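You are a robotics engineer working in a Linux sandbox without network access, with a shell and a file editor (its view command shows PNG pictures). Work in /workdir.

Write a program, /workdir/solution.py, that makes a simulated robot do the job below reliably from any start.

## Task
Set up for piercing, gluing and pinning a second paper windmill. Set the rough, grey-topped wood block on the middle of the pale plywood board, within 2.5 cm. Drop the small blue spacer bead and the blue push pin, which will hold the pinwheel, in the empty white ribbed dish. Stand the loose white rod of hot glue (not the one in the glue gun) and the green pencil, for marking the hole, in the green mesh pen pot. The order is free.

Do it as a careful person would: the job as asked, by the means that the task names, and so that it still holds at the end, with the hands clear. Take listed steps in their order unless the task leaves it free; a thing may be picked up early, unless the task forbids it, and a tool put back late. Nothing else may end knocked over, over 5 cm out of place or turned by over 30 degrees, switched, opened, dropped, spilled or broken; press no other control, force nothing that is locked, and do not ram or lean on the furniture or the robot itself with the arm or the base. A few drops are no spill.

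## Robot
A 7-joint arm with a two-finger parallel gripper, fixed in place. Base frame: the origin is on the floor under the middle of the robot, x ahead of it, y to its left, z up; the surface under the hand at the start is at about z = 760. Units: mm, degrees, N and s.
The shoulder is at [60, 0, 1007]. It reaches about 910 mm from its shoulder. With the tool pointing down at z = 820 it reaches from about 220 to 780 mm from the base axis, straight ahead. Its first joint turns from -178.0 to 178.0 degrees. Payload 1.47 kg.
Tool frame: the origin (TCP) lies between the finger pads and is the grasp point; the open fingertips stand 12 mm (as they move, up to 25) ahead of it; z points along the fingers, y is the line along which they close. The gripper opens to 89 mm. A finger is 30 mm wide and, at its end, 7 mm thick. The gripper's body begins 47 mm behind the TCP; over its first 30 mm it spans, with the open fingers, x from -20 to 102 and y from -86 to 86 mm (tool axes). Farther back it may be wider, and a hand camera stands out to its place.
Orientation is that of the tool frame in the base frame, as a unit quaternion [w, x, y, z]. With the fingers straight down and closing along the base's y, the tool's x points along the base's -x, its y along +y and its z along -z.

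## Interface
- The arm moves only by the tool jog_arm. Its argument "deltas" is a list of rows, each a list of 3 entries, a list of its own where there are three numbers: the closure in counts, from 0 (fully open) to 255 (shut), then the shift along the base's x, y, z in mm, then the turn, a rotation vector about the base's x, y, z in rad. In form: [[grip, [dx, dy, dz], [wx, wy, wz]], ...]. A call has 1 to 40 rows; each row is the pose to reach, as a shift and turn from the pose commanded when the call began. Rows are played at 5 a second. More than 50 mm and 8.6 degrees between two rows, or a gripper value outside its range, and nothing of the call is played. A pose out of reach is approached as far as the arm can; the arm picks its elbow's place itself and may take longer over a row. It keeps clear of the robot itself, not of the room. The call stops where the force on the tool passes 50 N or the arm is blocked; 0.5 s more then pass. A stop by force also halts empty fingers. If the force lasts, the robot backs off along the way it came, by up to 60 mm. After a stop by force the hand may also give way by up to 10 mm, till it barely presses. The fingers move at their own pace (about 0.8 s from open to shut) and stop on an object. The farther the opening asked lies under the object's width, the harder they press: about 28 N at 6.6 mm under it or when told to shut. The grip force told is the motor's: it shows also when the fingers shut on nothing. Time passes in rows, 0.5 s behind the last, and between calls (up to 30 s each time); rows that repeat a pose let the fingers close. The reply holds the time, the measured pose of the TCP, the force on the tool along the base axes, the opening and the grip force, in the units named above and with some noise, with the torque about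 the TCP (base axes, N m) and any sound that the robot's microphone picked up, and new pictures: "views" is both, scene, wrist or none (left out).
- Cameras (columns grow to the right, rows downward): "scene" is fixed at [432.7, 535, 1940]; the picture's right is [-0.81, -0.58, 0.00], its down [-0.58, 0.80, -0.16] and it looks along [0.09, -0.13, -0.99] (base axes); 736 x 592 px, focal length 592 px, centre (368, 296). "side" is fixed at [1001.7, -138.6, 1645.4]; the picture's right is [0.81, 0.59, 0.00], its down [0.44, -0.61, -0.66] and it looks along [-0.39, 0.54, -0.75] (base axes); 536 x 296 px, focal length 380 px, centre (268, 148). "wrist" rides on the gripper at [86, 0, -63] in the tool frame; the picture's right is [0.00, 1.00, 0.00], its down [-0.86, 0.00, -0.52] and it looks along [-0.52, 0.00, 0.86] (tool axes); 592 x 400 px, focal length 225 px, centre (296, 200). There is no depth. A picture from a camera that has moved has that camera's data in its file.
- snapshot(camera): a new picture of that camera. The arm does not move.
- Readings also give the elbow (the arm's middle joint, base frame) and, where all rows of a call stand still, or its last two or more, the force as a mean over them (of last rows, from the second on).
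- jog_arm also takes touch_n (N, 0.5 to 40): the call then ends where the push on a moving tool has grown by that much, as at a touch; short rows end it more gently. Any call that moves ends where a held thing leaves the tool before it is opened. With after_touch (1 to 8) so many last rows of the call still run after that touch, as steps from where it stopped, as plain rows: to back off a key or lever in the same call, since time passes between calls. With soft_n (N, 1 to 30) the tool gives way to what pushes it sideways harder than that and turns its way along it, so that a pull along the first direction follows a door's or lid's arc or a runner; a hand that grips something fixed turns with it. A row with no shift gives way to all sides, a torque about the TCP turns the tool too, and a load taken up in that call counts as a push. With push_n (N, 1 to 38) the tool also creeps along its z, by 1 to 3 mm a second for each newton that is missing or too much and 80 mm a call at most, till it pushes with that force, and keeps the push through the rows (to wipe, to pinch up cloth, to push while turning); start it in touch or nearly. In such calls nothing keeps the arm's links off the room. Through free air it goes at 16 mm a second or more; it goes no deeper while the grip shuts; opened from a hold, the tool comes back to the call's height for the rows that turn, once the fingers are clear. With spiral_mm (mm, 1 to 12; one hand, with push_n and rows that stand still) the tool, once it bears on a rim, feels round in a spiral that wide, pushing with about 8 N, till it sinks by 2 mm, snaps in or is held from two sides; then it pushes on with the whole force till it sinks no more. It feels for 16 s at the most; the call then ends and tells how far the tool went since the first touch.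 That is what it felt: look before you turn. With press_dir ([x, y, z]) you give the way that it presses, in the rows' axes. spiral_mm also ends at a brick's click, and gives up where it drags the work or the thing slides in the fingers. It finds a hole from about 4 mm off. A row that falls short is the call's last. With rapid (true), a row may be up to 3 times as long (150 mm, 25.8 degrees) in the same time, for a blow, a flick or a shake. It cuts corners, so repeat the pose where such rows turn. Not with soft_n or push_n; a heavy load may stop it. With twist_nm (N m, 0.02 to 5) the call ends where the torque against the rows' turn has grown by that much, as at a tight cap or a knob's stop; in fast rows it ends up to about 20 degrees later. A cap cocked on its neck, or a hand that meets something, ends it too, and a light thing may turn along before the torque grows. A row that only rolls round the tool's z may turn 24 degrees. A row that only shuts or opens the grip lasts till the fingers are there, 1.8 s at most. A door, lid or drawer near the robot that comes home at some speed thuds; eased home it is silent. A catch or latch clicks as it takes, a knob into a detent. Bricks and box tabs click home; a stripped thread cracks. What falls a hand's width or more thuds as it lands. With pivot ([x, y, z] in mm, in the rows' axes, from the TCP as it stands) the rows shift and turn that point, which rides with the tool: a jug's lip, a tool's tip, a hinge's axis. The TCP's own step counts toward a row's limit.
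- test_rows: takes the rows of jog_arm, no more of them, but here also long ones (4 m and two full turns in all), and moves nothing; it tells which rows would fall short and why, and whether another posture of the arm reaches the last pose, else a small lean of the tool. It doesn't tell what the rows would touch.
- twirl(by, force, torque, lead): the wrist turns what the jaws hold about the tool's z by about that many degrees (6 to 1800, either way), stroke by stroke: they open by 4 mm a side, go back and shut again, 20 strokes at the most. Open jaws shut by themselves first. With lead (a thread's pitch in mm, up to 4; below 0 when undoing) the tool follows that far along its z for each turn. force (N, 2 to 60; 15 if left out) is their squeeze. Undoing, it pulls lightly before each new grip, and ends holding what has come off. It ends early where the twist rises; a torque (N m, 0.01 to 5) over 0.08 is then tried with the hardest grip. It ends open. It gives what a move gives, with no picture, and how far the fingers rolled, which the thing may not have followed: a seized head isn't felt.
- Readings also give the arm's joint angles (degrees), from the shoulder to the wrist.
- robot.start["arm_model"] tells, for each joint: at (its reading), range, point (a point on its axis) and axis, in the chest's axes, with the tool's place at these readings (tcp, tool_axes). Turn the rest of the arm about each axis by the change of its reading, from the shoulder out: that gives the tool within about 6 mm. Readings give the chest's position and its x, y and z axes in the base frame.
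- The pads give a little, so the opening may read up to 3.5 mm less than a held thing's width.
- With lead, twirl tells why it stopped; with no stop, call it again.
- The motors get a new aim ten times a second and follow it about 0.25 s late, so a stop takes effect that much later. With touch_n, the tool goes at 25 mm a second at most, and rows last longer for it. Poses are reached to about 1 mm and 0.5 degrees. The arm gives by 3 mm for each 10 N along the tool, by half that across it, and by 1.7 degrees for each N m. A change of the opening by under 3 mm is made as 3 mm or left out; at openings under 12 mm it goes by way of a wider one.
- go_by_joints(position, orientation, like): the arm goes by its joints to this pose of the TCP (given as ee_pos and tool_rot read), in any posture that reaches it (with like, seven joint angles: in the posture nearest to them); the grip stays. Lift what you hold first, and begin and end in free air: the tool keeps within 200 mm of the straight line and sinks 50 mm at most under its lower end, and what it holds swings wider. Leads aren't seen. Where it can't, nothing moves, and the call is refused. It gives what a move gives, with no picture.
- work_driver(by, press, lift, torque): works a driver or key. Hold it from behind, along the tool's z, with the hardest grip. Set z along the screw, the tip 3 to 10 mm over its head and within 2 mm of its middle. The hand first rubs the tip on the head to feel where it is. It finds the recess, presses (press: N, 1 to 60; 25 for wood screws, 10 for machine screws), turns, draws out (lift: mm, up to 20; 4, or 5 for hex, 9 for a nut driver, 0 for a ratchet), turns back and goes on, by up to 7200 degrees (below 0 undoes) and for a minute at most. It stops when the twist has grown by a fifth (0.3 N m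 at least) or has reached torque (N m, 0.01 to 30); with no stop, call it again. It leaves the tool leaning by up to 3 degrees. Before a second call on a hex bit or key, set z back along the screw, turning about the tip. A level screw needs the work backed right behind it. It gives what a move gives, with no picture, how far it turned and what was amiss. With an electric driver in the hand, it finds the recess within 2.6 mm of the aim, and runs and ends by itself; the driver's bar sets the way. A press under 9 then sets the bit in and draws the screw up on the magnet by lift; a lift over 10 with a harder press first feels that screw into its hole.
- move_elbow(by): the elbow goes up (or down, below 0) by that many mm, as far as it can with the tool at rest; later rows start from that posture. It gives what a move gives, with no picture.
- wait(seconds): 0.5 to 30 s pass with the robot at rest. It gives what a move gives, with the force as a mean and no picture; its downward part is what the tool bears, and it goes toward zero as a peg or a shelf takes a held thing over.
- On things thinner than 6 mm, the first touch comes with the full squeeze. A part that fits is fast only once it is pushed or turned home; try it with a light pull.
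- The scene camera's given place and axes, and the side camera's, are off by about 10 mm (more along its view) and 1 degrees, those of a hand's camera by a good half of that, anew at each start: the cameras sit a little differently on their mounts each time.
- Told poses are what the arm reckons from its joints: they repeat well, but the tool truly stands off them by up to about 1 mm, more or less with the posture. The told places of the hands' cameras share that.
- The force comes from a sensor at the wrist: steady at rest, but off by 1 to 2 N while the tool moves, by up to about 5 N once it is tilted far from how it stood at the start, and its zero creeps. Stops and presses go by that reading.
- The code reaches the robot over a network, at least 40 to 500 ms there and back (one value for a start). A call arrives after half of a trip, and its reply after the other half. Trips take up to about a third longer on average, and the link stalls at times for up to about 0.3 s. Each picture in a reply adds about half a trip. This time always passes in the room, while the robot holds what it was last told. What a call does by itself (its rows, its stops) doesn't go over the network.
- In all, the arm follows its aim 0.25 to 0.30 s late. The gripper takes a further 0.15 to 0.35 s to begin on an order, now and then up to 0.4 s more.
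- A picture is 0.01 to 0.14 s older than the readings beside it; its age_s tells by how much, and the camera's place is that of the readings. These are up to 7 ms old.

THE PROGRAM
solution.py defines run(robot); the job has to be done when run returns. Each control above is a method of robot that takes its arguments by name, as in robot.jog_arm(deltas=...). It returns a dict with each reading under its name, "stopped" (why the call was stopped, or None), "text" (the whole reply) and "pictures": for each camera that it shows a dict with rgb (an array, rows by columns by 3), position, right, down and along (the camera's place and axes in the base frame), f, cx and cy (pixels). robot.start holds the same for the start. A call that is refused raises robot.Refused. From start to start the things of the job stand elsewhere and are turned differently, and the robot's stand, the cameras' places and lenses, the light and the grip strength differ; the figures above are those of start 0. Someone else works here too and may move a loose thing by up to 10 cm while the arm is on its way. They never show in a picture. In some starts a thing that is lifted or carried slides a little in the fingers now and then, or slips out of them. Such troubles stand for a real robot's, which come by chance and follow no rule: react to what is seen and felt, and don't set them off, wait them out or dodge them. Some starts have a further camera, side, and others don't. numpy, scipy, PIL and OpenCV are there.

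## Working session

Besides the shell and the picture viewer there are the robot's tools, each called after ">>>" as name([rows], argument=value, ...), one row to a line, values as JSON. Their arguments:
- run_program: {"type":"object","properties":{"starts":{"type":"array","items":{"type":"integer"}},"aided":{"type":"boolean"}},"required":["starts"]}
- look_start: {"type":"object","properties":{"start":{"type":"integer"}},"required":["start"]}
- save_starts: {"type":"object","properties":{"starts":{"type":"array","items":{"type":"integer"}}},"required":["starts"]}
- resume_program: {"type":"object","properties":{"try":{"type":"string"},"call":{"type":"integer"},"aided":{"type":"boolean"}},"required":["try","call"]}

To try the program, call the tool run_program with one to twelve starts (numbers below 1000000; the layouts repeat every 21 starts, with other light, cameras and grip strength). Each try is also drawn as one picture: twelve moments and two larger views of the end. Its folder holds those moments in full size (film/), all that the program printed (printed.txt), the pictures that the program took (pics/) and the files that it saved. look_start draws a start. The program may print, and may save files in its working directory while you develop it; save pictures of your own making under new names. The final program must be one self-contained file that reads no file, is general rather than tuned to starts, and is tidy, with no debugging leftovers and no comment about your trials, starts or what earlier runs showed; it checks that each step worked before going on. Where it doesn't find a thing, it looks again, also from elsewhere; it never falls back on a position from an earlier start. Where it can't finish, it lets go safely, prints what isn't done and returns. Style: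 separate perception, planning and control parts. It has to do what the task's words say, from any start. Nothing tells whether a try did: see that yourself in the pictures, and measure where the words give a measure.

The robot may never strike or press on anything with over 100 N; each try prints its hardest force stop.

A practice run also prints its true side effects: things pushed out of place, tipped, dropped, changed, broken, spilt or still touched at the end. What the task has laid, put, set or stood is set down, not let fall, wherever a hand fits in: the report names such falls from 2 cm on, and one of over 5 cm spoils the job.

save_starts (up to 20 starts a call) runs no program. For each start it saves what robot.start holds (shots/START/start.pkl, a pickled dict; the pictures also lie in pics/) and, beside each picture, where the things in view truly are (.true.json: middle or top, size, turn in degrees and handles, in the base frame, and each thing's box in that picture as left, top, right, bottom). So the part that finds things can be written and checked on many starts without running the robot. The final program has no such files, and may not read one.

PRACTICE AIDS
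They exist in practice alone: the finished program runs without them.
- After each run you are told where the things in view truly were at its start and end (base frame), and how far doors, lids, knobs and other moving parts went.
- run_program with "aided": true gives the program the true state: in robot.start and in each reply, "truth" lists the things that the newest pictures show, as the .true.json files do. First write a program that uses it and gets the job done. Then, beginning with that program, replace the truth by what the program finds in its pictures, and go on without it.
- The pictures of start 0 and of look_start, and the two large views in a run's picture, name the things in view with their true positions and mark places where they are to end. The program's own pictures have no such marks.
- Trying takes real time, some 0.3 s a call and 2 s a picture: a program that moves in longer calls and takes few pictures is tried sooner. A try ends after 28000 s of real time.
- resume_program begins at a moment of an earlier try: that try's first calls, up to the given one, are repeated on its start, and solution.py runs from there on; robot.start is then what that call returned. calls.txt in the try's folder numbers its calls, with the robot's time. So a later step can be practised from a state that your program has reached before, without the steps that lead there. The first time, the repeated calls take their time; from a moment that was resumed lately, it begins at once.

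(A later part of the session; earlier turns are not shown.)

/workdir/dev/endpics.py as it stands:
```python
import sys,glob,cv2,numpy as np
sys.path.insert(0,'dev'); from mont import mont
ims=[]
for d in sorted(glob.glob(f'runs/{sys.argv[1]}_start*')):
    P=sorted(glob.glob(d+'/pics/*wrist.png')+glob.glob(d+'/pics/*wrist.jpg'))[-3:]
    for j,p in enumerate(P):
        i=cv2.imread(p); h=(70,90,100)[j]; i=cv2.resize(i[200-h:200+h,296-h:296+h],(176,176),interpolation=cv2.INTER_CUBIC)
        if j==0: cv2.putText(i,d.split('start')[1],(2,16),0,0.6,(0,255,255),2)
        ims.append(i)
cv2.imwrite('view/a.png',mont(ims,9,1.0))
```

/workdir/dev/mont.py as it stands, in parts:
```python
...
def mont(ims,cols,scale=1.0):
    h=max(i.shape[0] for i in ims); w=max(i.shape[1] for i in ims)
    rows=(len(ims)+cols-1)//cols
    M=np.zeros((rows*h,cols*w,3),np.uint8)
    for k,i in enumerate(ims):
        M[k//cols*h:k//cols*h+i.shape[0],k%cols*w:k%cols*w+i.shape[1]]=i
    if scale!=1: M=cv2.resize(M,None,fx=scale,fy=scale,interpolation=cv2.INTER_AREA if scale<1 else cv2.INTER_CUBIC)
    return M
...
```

View /workdir/view/a.png

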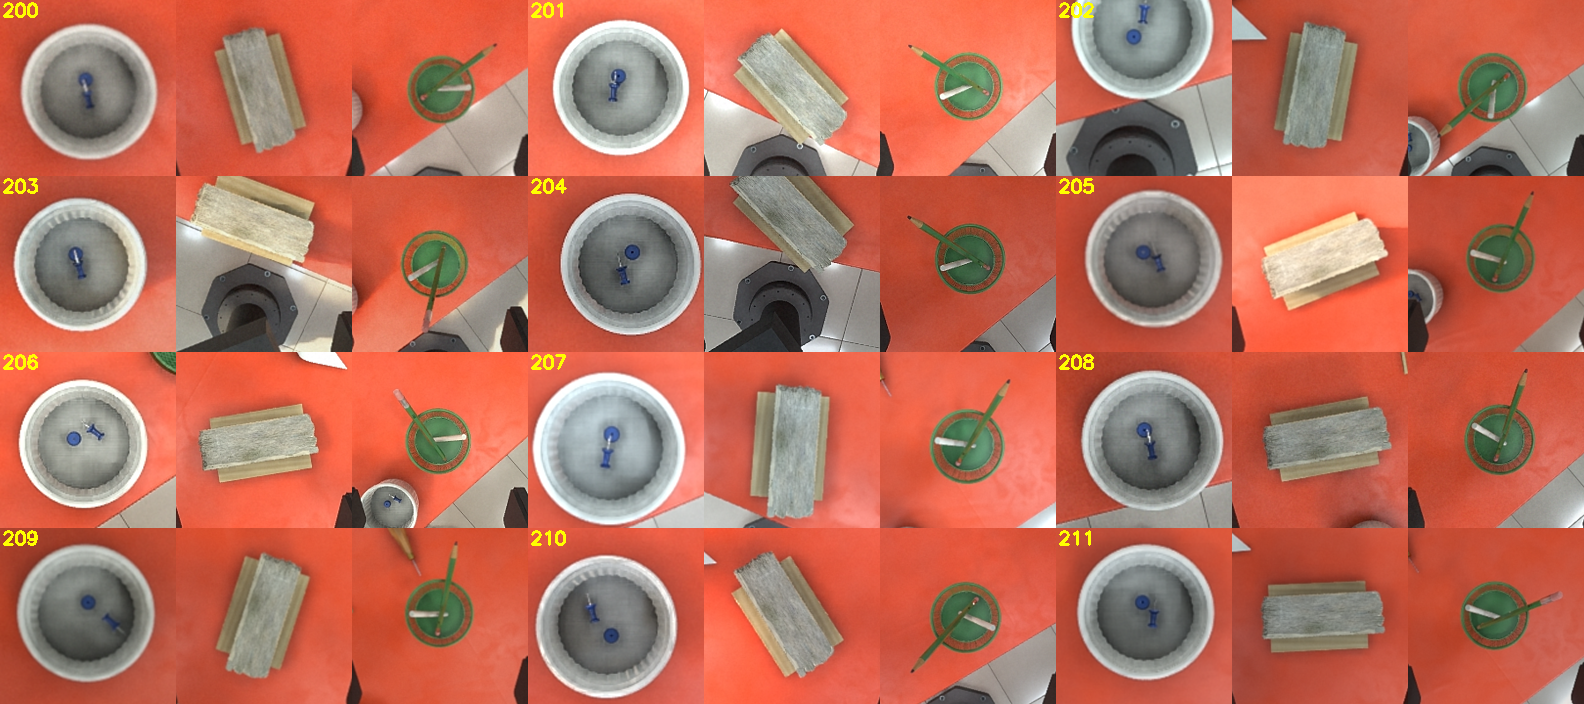

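>>> run_program(starts=[212,213,214,215,216,217,218,219,220,221,222,223])

```text
start 212: the program ran to its end; ended at 317 s after 159 calls; force stops 0; side effects: none; picture: runs/031_start212/film.png
truly, at the start (base frame, mm): rough wood block middle [140.0, 675.0, 782.0], turned -45.0 degrees; plywood base board middle [499.0, 648.0, 764.0], turned -166.0 degrees; paint dish middle [585.0, 301.0, 783.0], turned 41.0 degrees; hot glue refill middle [523.0, 495.0, 763.0], turned -45.0 degrees; pen pot middle [759.0, 64.0, 809.0], turned 12.0 degrees; wooden windmill stand middle [1026.0, 719.0, 782.0], turned 41.0 degrees; pencil middle [596.0, 478.0, 764.0], turned 61.0 degrees
truly, at the end (base frame, mm): rough wood block middle [501.0, 650.0, 791.0], turned -136.0 degrees; plywood base board middle [499.0, 648.0, 764.0], turned -166.0 degrees; spacer bead middle [580.0, 292.0, 771.0], turned 74.0 degrees; paint dish middle [585.0, 301.0, 783.0], turned 41.0 degrees; push pin middle [601.0, 314.0, 773.0], turned -48.0 degrees; hot glue refill middle [762.0, 75.0, 810.0], turned 160.0 degrees; pen pot middle [759.0, 64.0, 809.0], turned 12.0 degrees; wooden windmill stand middle [1026.0, 719.0, 782.0], turned 41.0 degrees; pencil middle [772.0, 56.0, 835.0], turned 161.0 degrees; bradawl middle [897.0, 266.0, 769.0], turned 133.0 degrees; hot glue gun middle [1039.0, 185.0, 810.0], turned -173.0 degrees; glue gun trigger middle [1046.0, 186.0, 799.0], slid to -0.0 (shut 0.0, open 12.0); bamboo stick middle [847.0, 398.0, 762.0], turned 42.0 degrees; bamboo stick middle [817.0, 414.0, 762.0], turned 48.0 degrees
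truly, parts that move: chequered pinwheel hub turns from 0 (shut) to 360 (open) degrees: 0 at the start, 0 to 0 on the way, 0 at the end; glue gun trigger slides from 0 (shut) to 12 (open) mm: -0 at the start, -0 to -0 on the way, -0 at the end; glue gun switch slides from 0 (shut) to 8 (open) mm: 0 at the start, 0 to 0 on the way, 0 at the end
Done: block on the board, bead and pin in the dish, rod and pencil in the pot.

start 213: the program ran to its end; ended at 321 s after 165 calls; force stops 0; side effects: none; picture: runs/031_start213/film.png
truly, at the start (base frame, mm): rough wood block middle [213.0, 765.0, 782.0], turned -45.0 degrees; plywood base board middle [339.0, 606.0, 764.0], turned -125.0 degrees; spacer bead middle [540.0, 429.0, 763.0], turned 27.0 degrees; paint dish middle [498.0, 296.0, 783.0], turned -33.0 degrees; push pin middle [395.0, 367.0, 764.0], turned -45.0 degrees; hot glue refill middle [417.0, 530.0, 763.0], turned -45.0 degrees; pen pot middle [595.0, 170.0, 809.0], turned -6.0 degrees; wooden windmill stand middle [912.0, 742.0, 782.0], turned -45.0 degrees; pencil middle [303.0, 396.0, 764.0], turned 14.0 degrees
truly, at the end (base frame, mm): rough wood block middle [337.0, 612.0, 791.0], turned -125.0 degrees; plywood base board middle [339.0, 606.0, 764.0], turned -125.0 degrees; spacer bead middle [505.0, 303.0, 771.0], turned 6.0 degrees; paint dish middle [498.0, 296.0, 783.0], turned -33.0 degrees; push pin middle [498.0, 297.0, 774.0], turned -54.0 degrees; hot glue refill middle [585.0, 177.0, 810.0], turned -140.0 degrees; pen pot middle [595.0, 170.0, 809.0], turned -6.0 degrees; wooden windmill stand middle [912.0, 742.0, 782.0], turned -45.0 degrees; pencil middle [588.0, 155.0, 835.0], turned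 38.0 degrees; bradawl middle [791.0, 301.0, 769.0], turned 133.0 degrees; bamboo stick middle [711.0, 449.0, 762.0], turned 48.0 degrees; bamboo stick middle [741.0, 433.0, 762.0], turned 42.0 degrees; glue gun switch middle [958.0, 223.0, 862.0], slid to 0.0 (shut 0.0, open 8.0); hot glue gun middle [933.0, 220.0, 810.0], turned -173.0 degrees; glue gun trigger middle [940.0, 221.0, 799.0], slid to -0.0 (shut 0.0, open 12.0)
truly, parts that move: glue gun trigger slides from 0 (shut) to 12 (open) mm: -0 at the start, -0 to -0 on the way, -0 at the end; chequered pinwheel hub turns from 0 (shut) to 360 (open) degrees: 0 at the start, 0 to 0 on the way, 0 at the end; glue gun switch slides from 0 (shut) to 8 (open) mm: 0 at the start, 0 to 0 on the way, 0 at the end
Done: block on the board, bead and pin in the dish, rod and pencil in the pot.

start 214: the program ran to its end; ended at 332 s after 191 calls; force stops 0; side effects: none; picture: runs/031_start214/film.png
truly, at the start (base frame, mm): rough wood block middle [10.0, 674.0, 782.0], turned -45.0 degrees; plywood base board middle [233.0, 624.0, 764.0], turned -135.0 degrees; paint dish middle [627.0, 233.0, 783.0], turned 111.0 degrees; hot glue refill middle [417.0, 460.0, 763.0], turned -45.0 degrees; pen pot middle [723.0, 98.0, 809.0], turned 156.0 degrees; wooden windmill stand middle [912.0, 672.0, 782.0], turned -45.0 degrees; pencil middle [503.0, 388.0, 764.0], turned 107.0 degrees
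truly, at the end (base frame, mm): rough wood block middle [230.0, 617.0, 791.0], turned 45.0 degrees; plywood base board middle [233.0, 624.0, 764.0], turned -135.0 degrees; spacer bead middle [635.0, 236.0, 771.0], turned -76.0 degrees; paint dish middle [627.0, 233.0, 783.0], turned 111.0 degrees; hot glue refill middle [725.0, 109.0, 811.0], turned 164.0 degrees; pen pot middle [723.0, 98.0, 809.0], turned 156.0 degrees; wooden windmill stand middle [912.0, 672.0, 782.0], turned -45.0 degrees; pencil middle [738.0, 93.0, 836.0], turned -10.0 degrees; bradawl middle [791.0, 230.0, 769.0], turned 133.0 degrees; hot glue gun middle [933.0, 150.0, 810.0], turned -173.0 degrees; glue gun trigger middle [940.0, 150.0, 799.0], slid to -0.0 (shut 0.0, open 12.0); bamboo stick middle [741.0, 362.0, 762.0], turned 42.0 degrees; bamboo stick middle [710.0, 379.0, 762.0], turned 48.0 degrees
truly, parts that move: glue gun trigger slides from 0 (shut) to 12 (open) mm: -0 at the start, -0 to -0 on the way, -0 at the end; chequered pinwheel hub turns from 0 (shut) to 360 (open) degrees: 0 at the start, 0 to 0 on the way, 0 at the end; glue gun switch slides from 0 (shut) to 8 (open) mm: 0 at the start, 0 to 0 on the way, 0 at the end
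block: the block is not where it was
Done: block on the board, bead and pin in the dish, rod and pencil in the pot.

start 215: the program ran to its end; ended at 304 s after 181 calls; force stops 0; side effects: none; picture: runs/031_start215/film.png
truly, at the start (base frame, mm): rough wood block middle [157.0, 552.0, 782.0], turned -45.0 degrees; plywood base board middle [273.0, 438.0, 764.0], turned -58.0 degrees; spacer bead middle [376.0, 525.0, 763.0], turned 100.0 degrees; paint dish middle [495.0, 211.0, 783.0], turned 124.0 degrees; push pin middle [466.0, 296.0, 764.0], turned -45.0 degrees; hot glue refill middle [488.0, 460.0, 763.0], turned -45.0 degrees; pen pot middle [716.0, 141.0, 809.0], turned 61.0 degrees; wooden windmill stand middle [983.0, 672.0, 782.0], turned -45.0 degrees; pencil middle [723.0, 480.0, 764.0], turned -157.0 degrees
truly, at the end (base frame, mm): rough wood block middle [269.0, 444.0, 791.0], turned -58.0 degrees; plywood base board middle [274.0, 438.0, 764.0], turned -58.0 degrees; spacer bead middle [500.0, 219.0, 771.0], turned 89.0 degrees; paint dish middle [495.0, 211.0, 783.0], turned 124.0 degrees; push pin middle [488.0, 215.0, 772.0], turned -25.0 degrees; hot glue refill middle [724.0, 129.0, 812.0], turned 22.0 degrees; pen pot middle [716.0, 141.0, 809.0], turned 61.0 degrees; wooden windmill stand middle [983.0, 672.0, 782.0], turned -45.0 degrees; pencil middle [721.0, 157.0, 836.0], turned 59.0 degrees; bradawl middle [862.0, 230.0, 769.0], turned 133.0 degrees; bamboo stick middle [812.0, 362.0, 762.0], turned 42.0 degrees; bamboo stick middle [781.0, 379.0, 762.0], turned 48.0 degrees; hot glue gun middle [1004.0, 150.0, 810.0], turned -173.0 degrees; glue gun trigger middle [1010.0, 151.0,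 799.0], slid to -0.0 (shut 0.0, open 12.0)
truly, parts that move: chequered pinwheel hub turns from 0 (shut) to 360 (open) degrees: 0 at the start, 0 to 0 on the way, 0 at the end; glue gun trigger slides from 0 (shut) to 12 (open) mm: -0 at the start, -0 to -0 on the way, -0 at the end; glue gun switch slides from 0 (shut) to 8 (open) mm: 0 at the start, 0 to 0 on the way, 0 at the end
block: the block is not where it was
Done: block on the board, bead and pin in the dish, rod and pencil in the pot.

start 216: the program ran to its end; ended at 278 s after 166 calls; force stops 0; side effects: none; picture: runs/031_start216/film.png
truly, at the start (base frame, mm): rough wood block middle [136.0, 552.0, 782.0], turned -45.0 degrees; plywood base board middle [293.0, 542.0, 764.0], turned 144.0 degrees; spacer bead middle [207.0, 429.0, 763.0], turned -178.0 degrees; paint dish middle [423.0, 191.0, 783.0], turned -24.0 degrees; hot glue refill middle [417.0, 460.0, 763.0], turned -45.0 degrees; pen pot middle [700.0, 25.0, 809.0], turned 126.0 degrees; wooden windmill stand middle [924.0, 706.0, 782.0], turned -134.0 degrees; pencil middle [616.0, 428.0, 764.0], turned -93.0 degrees
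truly, at the end (base frame, mm): rough wood block middle [293.0, 535.0, 791.0], turned -36.0 degrees; plywood base board middle [294.0, 543.0, 764.0], turned 144.0 degrees; spacer bead middle [425.0, 199.0, 771.0], turned -159.0 degrees; paint dish middle [423.0, 191.0, 783.0], turned -23.0 degrees; push pin middle [430.0, 189.0, 773.0], turned -23.0 degrees; hot glue refill middle [700.0, 38.0, 811.0], turned -178.0 degrees; pen pot middle [700.0, 25.0, 809.0], turned 126.0 degrees; wooden windmill stand middle [924.0, 706.0, 782.0], turned -134.0 degrees; pencil middle [712.0, 36.0, 836.0], turned 36.0 degrees; bradawl middle [791.0, 230.0, 769.0], turned 133.0 degrees; hot glue gun middle [933.0, 149.0, 810.0], turned -173.0 degrees; glue gun trigger middle [940.0, 150.0, 799.0], slid to -0.0 (shut 0.0, open 12.0); bamboo stick middle [741.0, 362.0, 762.0], turned 42.0 degrees; bamboo stick middle [711.0, 378.0, 762.0], turned 48.0 degrees
truly, parts that move: chequered pinwheel hub turns from 0 (shut) to 360 (open) degrees: 0 at the start, 0 to 0 on the way, 0 at the end; glue gun trigger slides from 0 (shut) to 12 (open) mm: -0 at the start, -0 to -0 on the way, -0 at the end; glue gun switch slides from 0 (shut) to 8 (open) mm: 0 at the start, 0 to 0 on the way, 0 at the end
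Done: block on the board, bead and pin in the dish, rod and pencil in the pot.

start 217: the program ran to its end; ended at 310 s after 172 calls; force stops 0; side effects: none; picture: runs/031_start217/film.png
truly, at the start (base frame, mm): rough wood block middle [29.0, 703.0, 782.0], turned -45.0 degrees; plywood base board middle [323.0, 654.0, 764.0], turned -4.0 degrees; spacer bead middle [367.0, 514.0, 763.0], turned -46.0 degrees; paint dish middle [687.0, 151.0, 783.0], turned -83.0 degrees; hot glue refill middle [488.0, 531.0, 763.0], turned -45.0 degrees; pen pot middle [637.0, 369.0, 809.0], turned -86.0 degrees; wooden windmill stand middle [967.0, 734.0, 782.0], turned 136.0 degrees; pencil middle [404.0, 308.0, 764.0], turned 134.0 degrees
truly, at the end (base frame, mm): rough wood block middle [323.0, 653.0, 791.0], turned -4.0 degrees; plywood base board middle [323.0, 654.0, 764.0], turned -4.0 degrees; spacer bead middle [691.0, 160.0, 771.0], turned -55.0 degrees; paint dish middle [687.0, 151.0, 783.0], turned -83.0 degrees; push pin middle [688.0, 149.0, 773.0], turned -50.0 degrees; hot glue refill middle [646.0, 361.0, 811.0], turned 38.0 degrees; pen pot middle [637.0, 368.0, 809.0], turned -86.0 degrees; wooden windmill stand middle [967.0, 734.0, 782.0], turned 136.0 degrees; pencil middle [640.0, 385.0, 835.0], turned -123.0 degrees; bamboo stick middle [781.0, 449.0, 762.0], turned 48.0 degrees; bamboo stick middle [812.0, 433.0, 762.0], turned 42.0 degrees; bradawl middle [862.0, 301.0, 769.0], turned 133.0 degrees
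truly, parts that move: chequered pinwheel hub turns from 0 (shut) to 360 (open) degrees: 0 at the start, 0 to 0 on the way, 0 at the end; glue gun trigger slides from 0 (shut) to 12 (open) mm: -0 at the start, -0 to -0 on the way, -0 at the end
Done: block on the board, bead and pin in the dish, rod and pencil in the pot.

start 218: the program ran to its end; ended at 353 s after 192 calls; force stops 0; side effects: none; picture: runs/031_start218/film.png
truly, at the start (base frame, mm): rough wood block middle [413.0, 531.0, 782.0], turned -90.0 degrees; plywood base board middle [538.0, 179.0, 764.0], turned 159.0 degrees; spacer bead middle [428.0, 198.0, 763.0], turned -44.0 degrees; paint dish middle [508.0, -112.0, 783.0], turned -134.0 degrees; push pin middle [489.0, -20.0, 764.0], turned -90.0 degrees; hot glue refill middle [620.0, 80.0, 763.0], turned -90.0 degrees; pen pot middle [576.0, -355.0, 809.0], turned 162.0 degrees; wooden windmill stand middle [1120.0, -120.0, 782.0], turned -90.0 degrees; pencil middle [760.0, 5.0, 764.0], turned 172.0 degrees
truly, at the end (base frame, mm): rough wood block middle [535.0, 179.0, 791.0], turned 160.0 degrees; plywood base board middle [538.0, 179.0, 764.0], turned 160.0 degrees; paint dish middle [508.0, -112.0, 783.0], turned -134.0 degrees; push pin middle [509.0, -112.0, 774.0], turned -89.0 degrees; hot glue refill middle [565.0, -365.0, 812.0], turned -57.0 degrees; pen pot middle [576.0, -355.0, 809.0], turned 162.0 degrees; wooden windmill stand middle [1120.0, -120.0, 782.0], turned -90.0 degrees; pencil middle [582.0, -371.0, 836.0], turned -87.0 degrees; bradawl middle [722.0, -347.0, 769.0], turned 88.0 degrees; hot glue gun middle [765.0, -504.0, 810.0], turned 142.0 degrees; glue gun trigger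 middle [770.0, -508.0, 799.0], slid to -0.0 (shut 0.0, open 12.0); bamboo stick middle [780.0, -218.0, 762.0], turned -3.0 degrees; bamboo stick middle [770.0, -185.0, 762.0], turned 3.0 degrees
truly, parts that move: chequered pinwheel hub turns from 0 (shut) to 360 (open) degrees: 0 at the start, 0 to 0 on the way, 0 at the end; glue gun trigger slides from 0 (shut) to 12 (open) mm: -0 at the start, -0 to -0 on the way, -0 at the end; glue gun switch slides from 0 (shut) to 8 (open) mm: 0 at the start, 0 to 0 on the way, 0 at the end
pencil: it slipped out of the fingers
Done: block on the board, bead and pin in the dish, rod and pencil in the pot.

start 219: the program ran to its end; ended at 310 s after 166 calls; force stops 0; side effects: none; picture: runs/031_start219/film.png
truly, at the start (base frame, mm): rough wood block middle [359.0, 436.0, 782.0], turned -45.0 degrees; plywood base board middle [437.0, 656.0, 764.0], turned -106.0 degrees; spacer bead middle [365.0, 353.0, 763.0], turned -138.0 degrees; paint dish middle [619.0, 465.0, 783.0], turned -130.0 degrees; push pin middle [466.0, 367.0, 764.0], turned -45.0 degrees; hot glue refill middle [488.0, 531.0, 763.0], turned -45.0 degrees; pen pot middle [684.0, 335.0, 809.0], turned 136.0 degrees; wooden windmill stand middle [983.0, 743.0, 782.0], turned -45.0 degrees; pencil middle [566.0, 219.0, 764.0], turned -40.0 degrees
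truly, at the end (base frame, mm): rough wood block middle [434.0, 653.0, 791.0], turned -106.0 degrees; plywood base board middle [437.0, 657.0, 764.0], turned -106.0 degrees; spacer bead middle [611.0, 465.0, 771.0], turned -35.0 degrees; paint dish middle [619.0, 465.0, 783.0], turned -130.0 degrees; push pin middle [637.0, 477.0, 773.0], turned -69.0 degrees; hot glue refill middle [680.0, 347.0, 811.0], turned 180.0 degrees; pen pot middle [684.0, 335.0, 809.0], turned 136.0 degrees; wooden windmill stand middle [983.0, 743.0, 782.0], turned -45.0 degrees; pencil middle [693.0, 348.0, 836.0], turned 61.0 degrees; bamboo stick middle [781.0, 449.0, 762.0], turned 48.0 degrees; bamboo stick middle [812.0, 433.0, 762.0], turned 42.0 degrees; bradawl middle [862.0, 301.0, 769.0], turned 133.0 degrees; hot glue gun middle [1004.0, 220.0, 810.0], turned -173.0 degrees; glue gun trigger middle [1010.0, 221.0, 799.0], slid to -0.0 (shut 0.0, open 12.0)
truly, parts that move: chequered pinwheel hub turns from 0 (shut) to 360 (open) degrees: 0 at the start, 0 to 0 on the way, 0 at the end; glue gun trigger slides from 0 (shut) to 12 (open) mm: -0 at the start, -0 to -0 on the way, -0 at the end
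Done: block on the board, bead and pin in the dish, rod and pencil in the pot.

start 220: the program ran to its end; ended at 310 s after 189 calls; force stops 0; side effects: none; picture: runs/031_start220/film.png
truly, at the start (base frame, mm): rough wood block middle [171.0, 741.0, 782.0], turned -45.0 degrees; plywood base board middle [452.0, 620.0, 764.0], turned 57.0 degrees; spacer bead middle [318.0, 600.0, 763.0], turned 76.0 degrees; paint dish middle [602.0, 363.0, 783.0], turned 118.0 degrees; push pin middle [430.0, 331.0, 764.0], turned -45.0 degrees; hot glue refill middle [452.0, 495.0, 763.0], turned -45.0 degrees; pen pot middle [743.0, 38.0, 809.0], turned 51.0 degrees; wooden windmill stand middle [947.0, 707.0, 782.0], turned -45.0 degrees; pencil middle [549.0, 118.0, 764.0], turned -69.0 degrees
truly, at the end (base frame, mm): rough wood block middle [452.0, 621.0, 791.0], turned -123.0 degrees; plywood base board middle [452.0, 620.0, 764.0], turned 57.0 degrees; spacer bead middle [605.0, 369.0, 771.0], turned 75.0 degrees; paint dish middle [602.0, 363.0, 783.0], turned 118.0 degrees; push pin middle [598.0, 362.0, 774.0], turned -52.0 degrees; hot glue refill middle [744.0, 50.0, 811.0], turned 161.0 degrees; pen pot middle [743.0, 38.0, 809.0], turned 51.0 degrees; wooden windmill stand middle [947.0, 707.0, 782.0], turned -45.0 degrees; pencil middle [755.0, 27.0, 835.0], turned 161.0 degrees; bradawl middle [827.0, 266.0, 769.0], turned 133.0 degrees; hot glue gun middle [968.0, 185.0, 810.0], turned -173.0 degrees; glue gun trigger middle [975.0, 186.0, 799.0], slid to -0.0 (shut 0.0, open 12.0); bamboo stick middle [776.0, 398.0, 762.0], turned 42.0 degrees; bamboo stick middle [746.0, 414.0, 762.0], turned 48.0 degrees
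truly, parts that move: chequered pinwheel hub turns from 0 (shut) to 360 (open) degrees: 0 at the start, 0 to 0 on the way, 0 at the end; glue gun switch slides from 0 (shut) to 8 (open) mm: 0 at the start, 0 to 0 on the way, 0 at the end; glue gun trigger slides from 0 (shut) to 12 (open) mm: -0 at the start, -0 to -0 on the way, -0 at the end
pencil: the pencil is not where it was
Done: block on the board, bead and pin in the dish, rod and pencil in the pot.

start 221: the program ran to its end; ended at 279 s after 159 calls; force stops 0; side effects: none; picture: runs/031_start221/film.png
truly, at the start (base frame, mm): rough wood block middle [118.0, 671.0, 782.0], turned -45.0 degrees; plywood base board middle [377.0, 612.0, 764.0], turned -101.0 degrees; paint dish middle [592.0, 277.0, 783.0], turned -38.0 degrees; hot glue refill middle [488.0, 531.0, 763.0], turned -45.0 degrees; pen pot middle [658.0, 113.0, 809.0], turned 17.0 degrees; wooden windmill stand middle [983.0, 743.0, 782.0], turned -45.0 degrees; pencil middle [623.0, 586.0, 764.0], turned -131.0 degrees
truly, at the end (base frame, mm): rough wood block middle [374.0, 610.0, 791.0], turned -101.0 degrees; plywood base board middle [377.0, 612.0, 764.0], turned -101.0 degrees; spacer bead middle [598.0, 283.0, 771.0], turned -74.0 degrees; paint dish middle [592.0, 277.0, 783.0], turned -38.0 degrees; push pin middle [590.0, 281.0, 774.0], turned -75.0 degrees; hot glue refill middle [662.0, 101.0, 811.0], turned 3.0 degrees; pen pot middle [658.0, 113.0, 809.0], turned 17.0 degrees; wooden windmill stand middle [983.0, 743.0, 782.0], turned -45.0 degrees; pencil middle [645.0, 102.0, 836.0], turned -119.0 degrees; bradawl middle [862.0, 301.0, 769.0], turned 133.0 degrees; bamboo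 stick middle [781.0, 449.0, 762.0], turned 48.0 degrees; bamboo stick middle [812.0, 433.0, 762.0], turned 42.0 degrees; hot glue gun middle [1004.0, 220.0, 810.0], turned -173.0 degrees
truly, parts that move: glue gun trigger slides from 0 (shut) to 12 (open) mm: -0 at the start, -0 to -0 on the way, -0 at the end; chequered pinwheel hub turns from 0 (shut) to 360 (open) degrees: 0 at the start, 0 to 0 on the way, 0 at the end
Done: block on the board, bead and pin in the dish, rod and pencil in the pot.

start 222: the program ran to its end; ended at 254 s after 163 calls; force stops 0; side effects: none; picture: runs/031_start222/film.png
truly, at the start (base frame, mm): rough wood block middle [288.0, 548.0, 782.0], turned -45.0 degrees; plywood base board middle [212.0, 414.0, 764.0], turned -67.0 degrees; spacer bead middle [344.0, 313.0, 763.0], turned -106.0 degrees; paint dish middle [561.0, 428.0, 783.0], turned 27.0 degrees; hot glue refill middle [417.0, 460.0, 763.0], turned -45.0 degrees; pen pot middle [644.0, 35.0, 809.0], turned 54.0 degrees; wooden windmill stand middle [905.0, 700.0, 782.0], turned 45.0 degrees; pencil middle [550.0, 242.0, 764.0], turned -54.0 degrees
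truly, at the end (base frame, mm): rough wood block middle [216.0, 412.0, 791.0], turned -67.0 degrees; plywood base board middle [212.0, 415.0, 764.0], turned -67.0 degrees; spacer bead middle [565.0, 435.0, 771.0], turned -105.0 degrees; paint dish middle [561.0, 428.0, 783.0], turned 27.0 degrees; push pin middle [559.0, 430.0, 774.0], turned -34.0 degrees; hot glue refill middle [638.0, 45.0, 811.0], turned -157.0 degrees; pen pot middle [643.0, 33.0, 809.0], turned 54.0 degrees; wooden windmill stand middle [905.0, 700.0, 782.0], turned 45.0 degrees; pencil middle [654.0, 46.0, 836.0], turned 67.0 degrees; bradawl middle [791.0, 230.0, 769.0], turned 133.0 degrees; glue gun switch middle [958.0, 153.0, 862.0], slid to 0.0 (shut 0.0, open 8.0); hot glue gun middle [933.0, 150.0, 810.0], turned -173.0 degrees; bamboo stick middle [741.0, 362.0, 762.0], turned 42.0 degrees; bamboo stick middle [710.0, 379.0, 762.0], turned 48.0 degrees
truly, parts that move: chequered pinwheel hub turns from 0 (shut) to 360 (open) degrees: 0 at the start, 0 to 0 on the way, 0 at the end; glue gun switch slides from 0 (shut) to 8 (open) mm: 0 at the start, 0 to 0 on the way, 0 at the end; glue gun trigger slides from 0 (shut) to 12 (open) mm: -0 at the start, -0 to -0 on the way, -0 at the end
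Done: block on the board, bead and pin in the dish, rod and pencil in the pot.

start 223: the program ran to its end; ended at 257 s after 163 calls; force stops 0; side effects: none; picture: runs/031_start223/film.png
truly, at the start (base frame, mm): rough wood block middle [287.0, 435.0, 782.0], turned -45.0 degrees; plywood base board middle [365.0, 610.0, 764.0], turned -126.0 degrees; spacer bead middle [360.0, 229.0, 763.0], turned -5.0 degrees; paint dish middle [436.0, 195.0, 783.0], turned 41.0 degrees; hot glue refill middle [417.0, 460.0, 763.0], turned -45.0 degrees; pen pot middle [548.0, 82.0, 809.0], turned -53.0 degrees; wooden windmill stand middle [943.0, 723.0, 782.0], turned -144.0 degrees; pencil middle [602.0, 132.0, 764.0], turned 130.0 degrees
truly, at the end (base frame, mm): rough wood block middle [368.0, 605.0, 791.0], turned -125.0 degrees; plywood base board middle [365.0, 611.0, 764.0], turned -126.0 degrees; spacer bead middle [430.0, 199.0, 771.0], turned -12.0 degrees; paint dish middle [436.0, 195.0, 783.0], turned 41.0 degrees; push pin middle [459.0, 204.0, 773.0], turned -70.0 degrees; hot glue refill middle [548.0, 82.0, 803.0], turned -90.0 degrees; pen pot middle [548.0, 82.0, 809.0], turned -53.0 degrees; wooden windmill stand middle [943.0, 723.0, 782.0], turned -144.0 degrees; pencil middle [561.0, 71.0, 835.0], turned 111.0 degrees; bradawl middle [791.0, 230.0, 769.0], turned 133.0 degrees; bamboo stick middle [710.0, 379.0, 762.0], turned 48.0 degrees; bamboo stick middle [741.0, 362.0, 762.0], turned 42.0 degrees
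truly, parts that move: chequered pinwheel hub turns from 0 (shut) to 360 (open) degrees: 0 at the start, 0 to 0 on the way, 0 at the end; glue gun trigger slides from 0 (shut) to 12 (open) mm: -0 at the start, -0 to -0 on the way, -0 at the end
Done: block on the board, bead and pin in the dish, rod and pencil in the pot.
```

```bash
cd /workdir && md5sum solution.py && python3 dev/endpics.py 031 && ls view/ | head
```

```text
f08bb0e775f72c683a7bb33cfb340d49  solution.py
a.png
b.png
```

View /workdir/view/a.png

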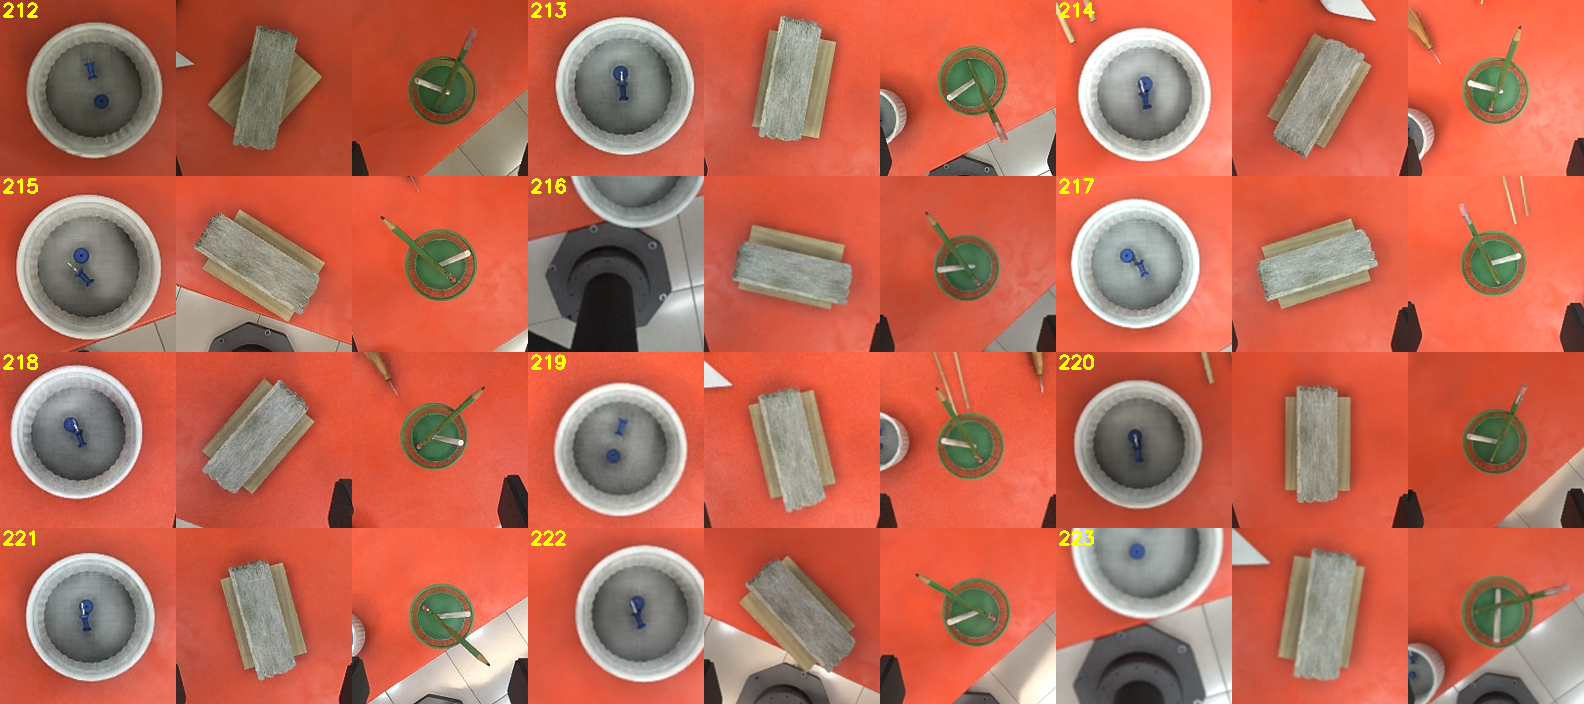

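```bash
cd /workdir && cat dev/endpics.py; ls; ls -d */031* */*031* 2>/dev/null | head -30
```

```text
import sys,glob,cv2,numpy as np
sys.path.insert(0,'dev'); from mont import mont
ims=[]
for d in sorted(glob.glob(f'runs/{sys.argv[1]}_start*')):
    P=sorted(glob.glob(d+'/pics/*wrist.png')+glob.glob(d+'/pics/*wrist.jpg'))[-3:]
    for j,p in enumerate(P):
        i=cv2.imread(p); h=(70,90,100)[j]; i=cv2.resize(i[200-h:200+h,296-h:296+h],(176,176),interpolation=cv2.INTER_CUBIC)
        if j==0: cv2.putText(i,d.split('start')[1],(2,16),0,0.6,(0,255,255),2)
        ims.append(i)
cv2.imwrite('view/a.png',mont(ims,9,1.0))
dev
pics
runs
shots
solution.py
src
src_v14
src_v15
src_v16
src_v17
start0
view
runs/031_start212
runs/031_start212
runs/031_start213
runs/031_start213
runs/031_start214
runs/031_start214
runs/031_start215
runs/031_start215
runs/031_start216
runs/031_start216
runs/031_start217
runs/031_start217
runs/031_start218
runs/031_start218
runs/031_start219
runs/031_start219
runs/031_start220
runs/031_start220
runs/031_start221
runs/031_start221
runs/031_start222
runs/031_start222
runs/031_start223
runs/031_start223
```

```bash
cd /workdir && for s in 216 223; do echo == $s; ls runs/031_start$s; cat runs/031_start$s/printed.txt; ls runs/031_start$s/pics | grep wrist.png | tail -8; done
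python3 - <<'E'
import sys,glob,cv2
sys.path.insert(0,'dev'); from mont import mont
ims=[]
for s in (216,223):
    P=sorted(glob.glob(f'runs/031_start{s}/pics/*wrist.png')+glob.glob(f'runs/031_start{s}/pics/*wrist.jpg'))[-3:]
    for p in P:
        i=cv2.imread(p); cv2.putText(i,f'{s} {p.split("/")[-1]}',(2,16),0,0.6,(0,255,255),2); ims.append(i)
cv2.imwrite('view/b.png',mont(ims,3,1.0))
E
```

```text
== 216
calls.txt
film
film.png
pics
printed.txt
solution.py
Done: block on the board, bead and pin in the dish, rod and pencil in the pot.
148_wrist.png
154_wrist.png
157_wrist.png
173_wrist.png
188_wrist.png
191_wrist.png
194_wrist.png
199_wrist.png
== 223
calls.txt
film
film.png
pics
printed.txt
solution.py
Done: block on the board, bead and pin in the dish, rod and pencil in the pot.
150_wrist.png
157_wrist.png
160_wrist.png
172_wrist.png
184_wrist.png
186_wrist.png
189_wrist.png
194_wrist.png
```

View /workdir/view/b.png

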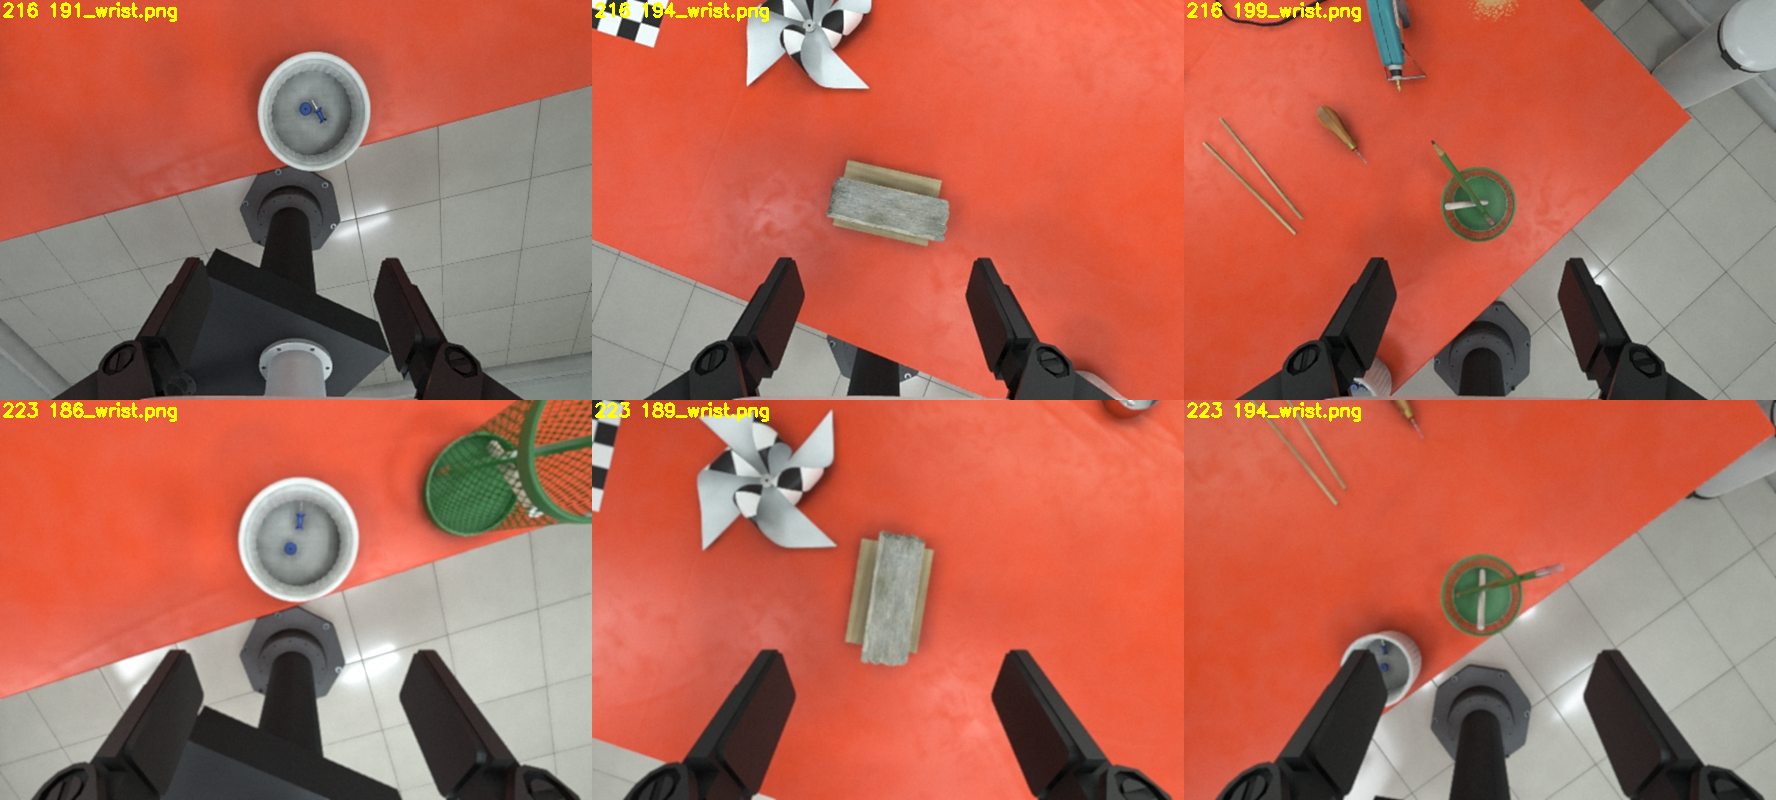

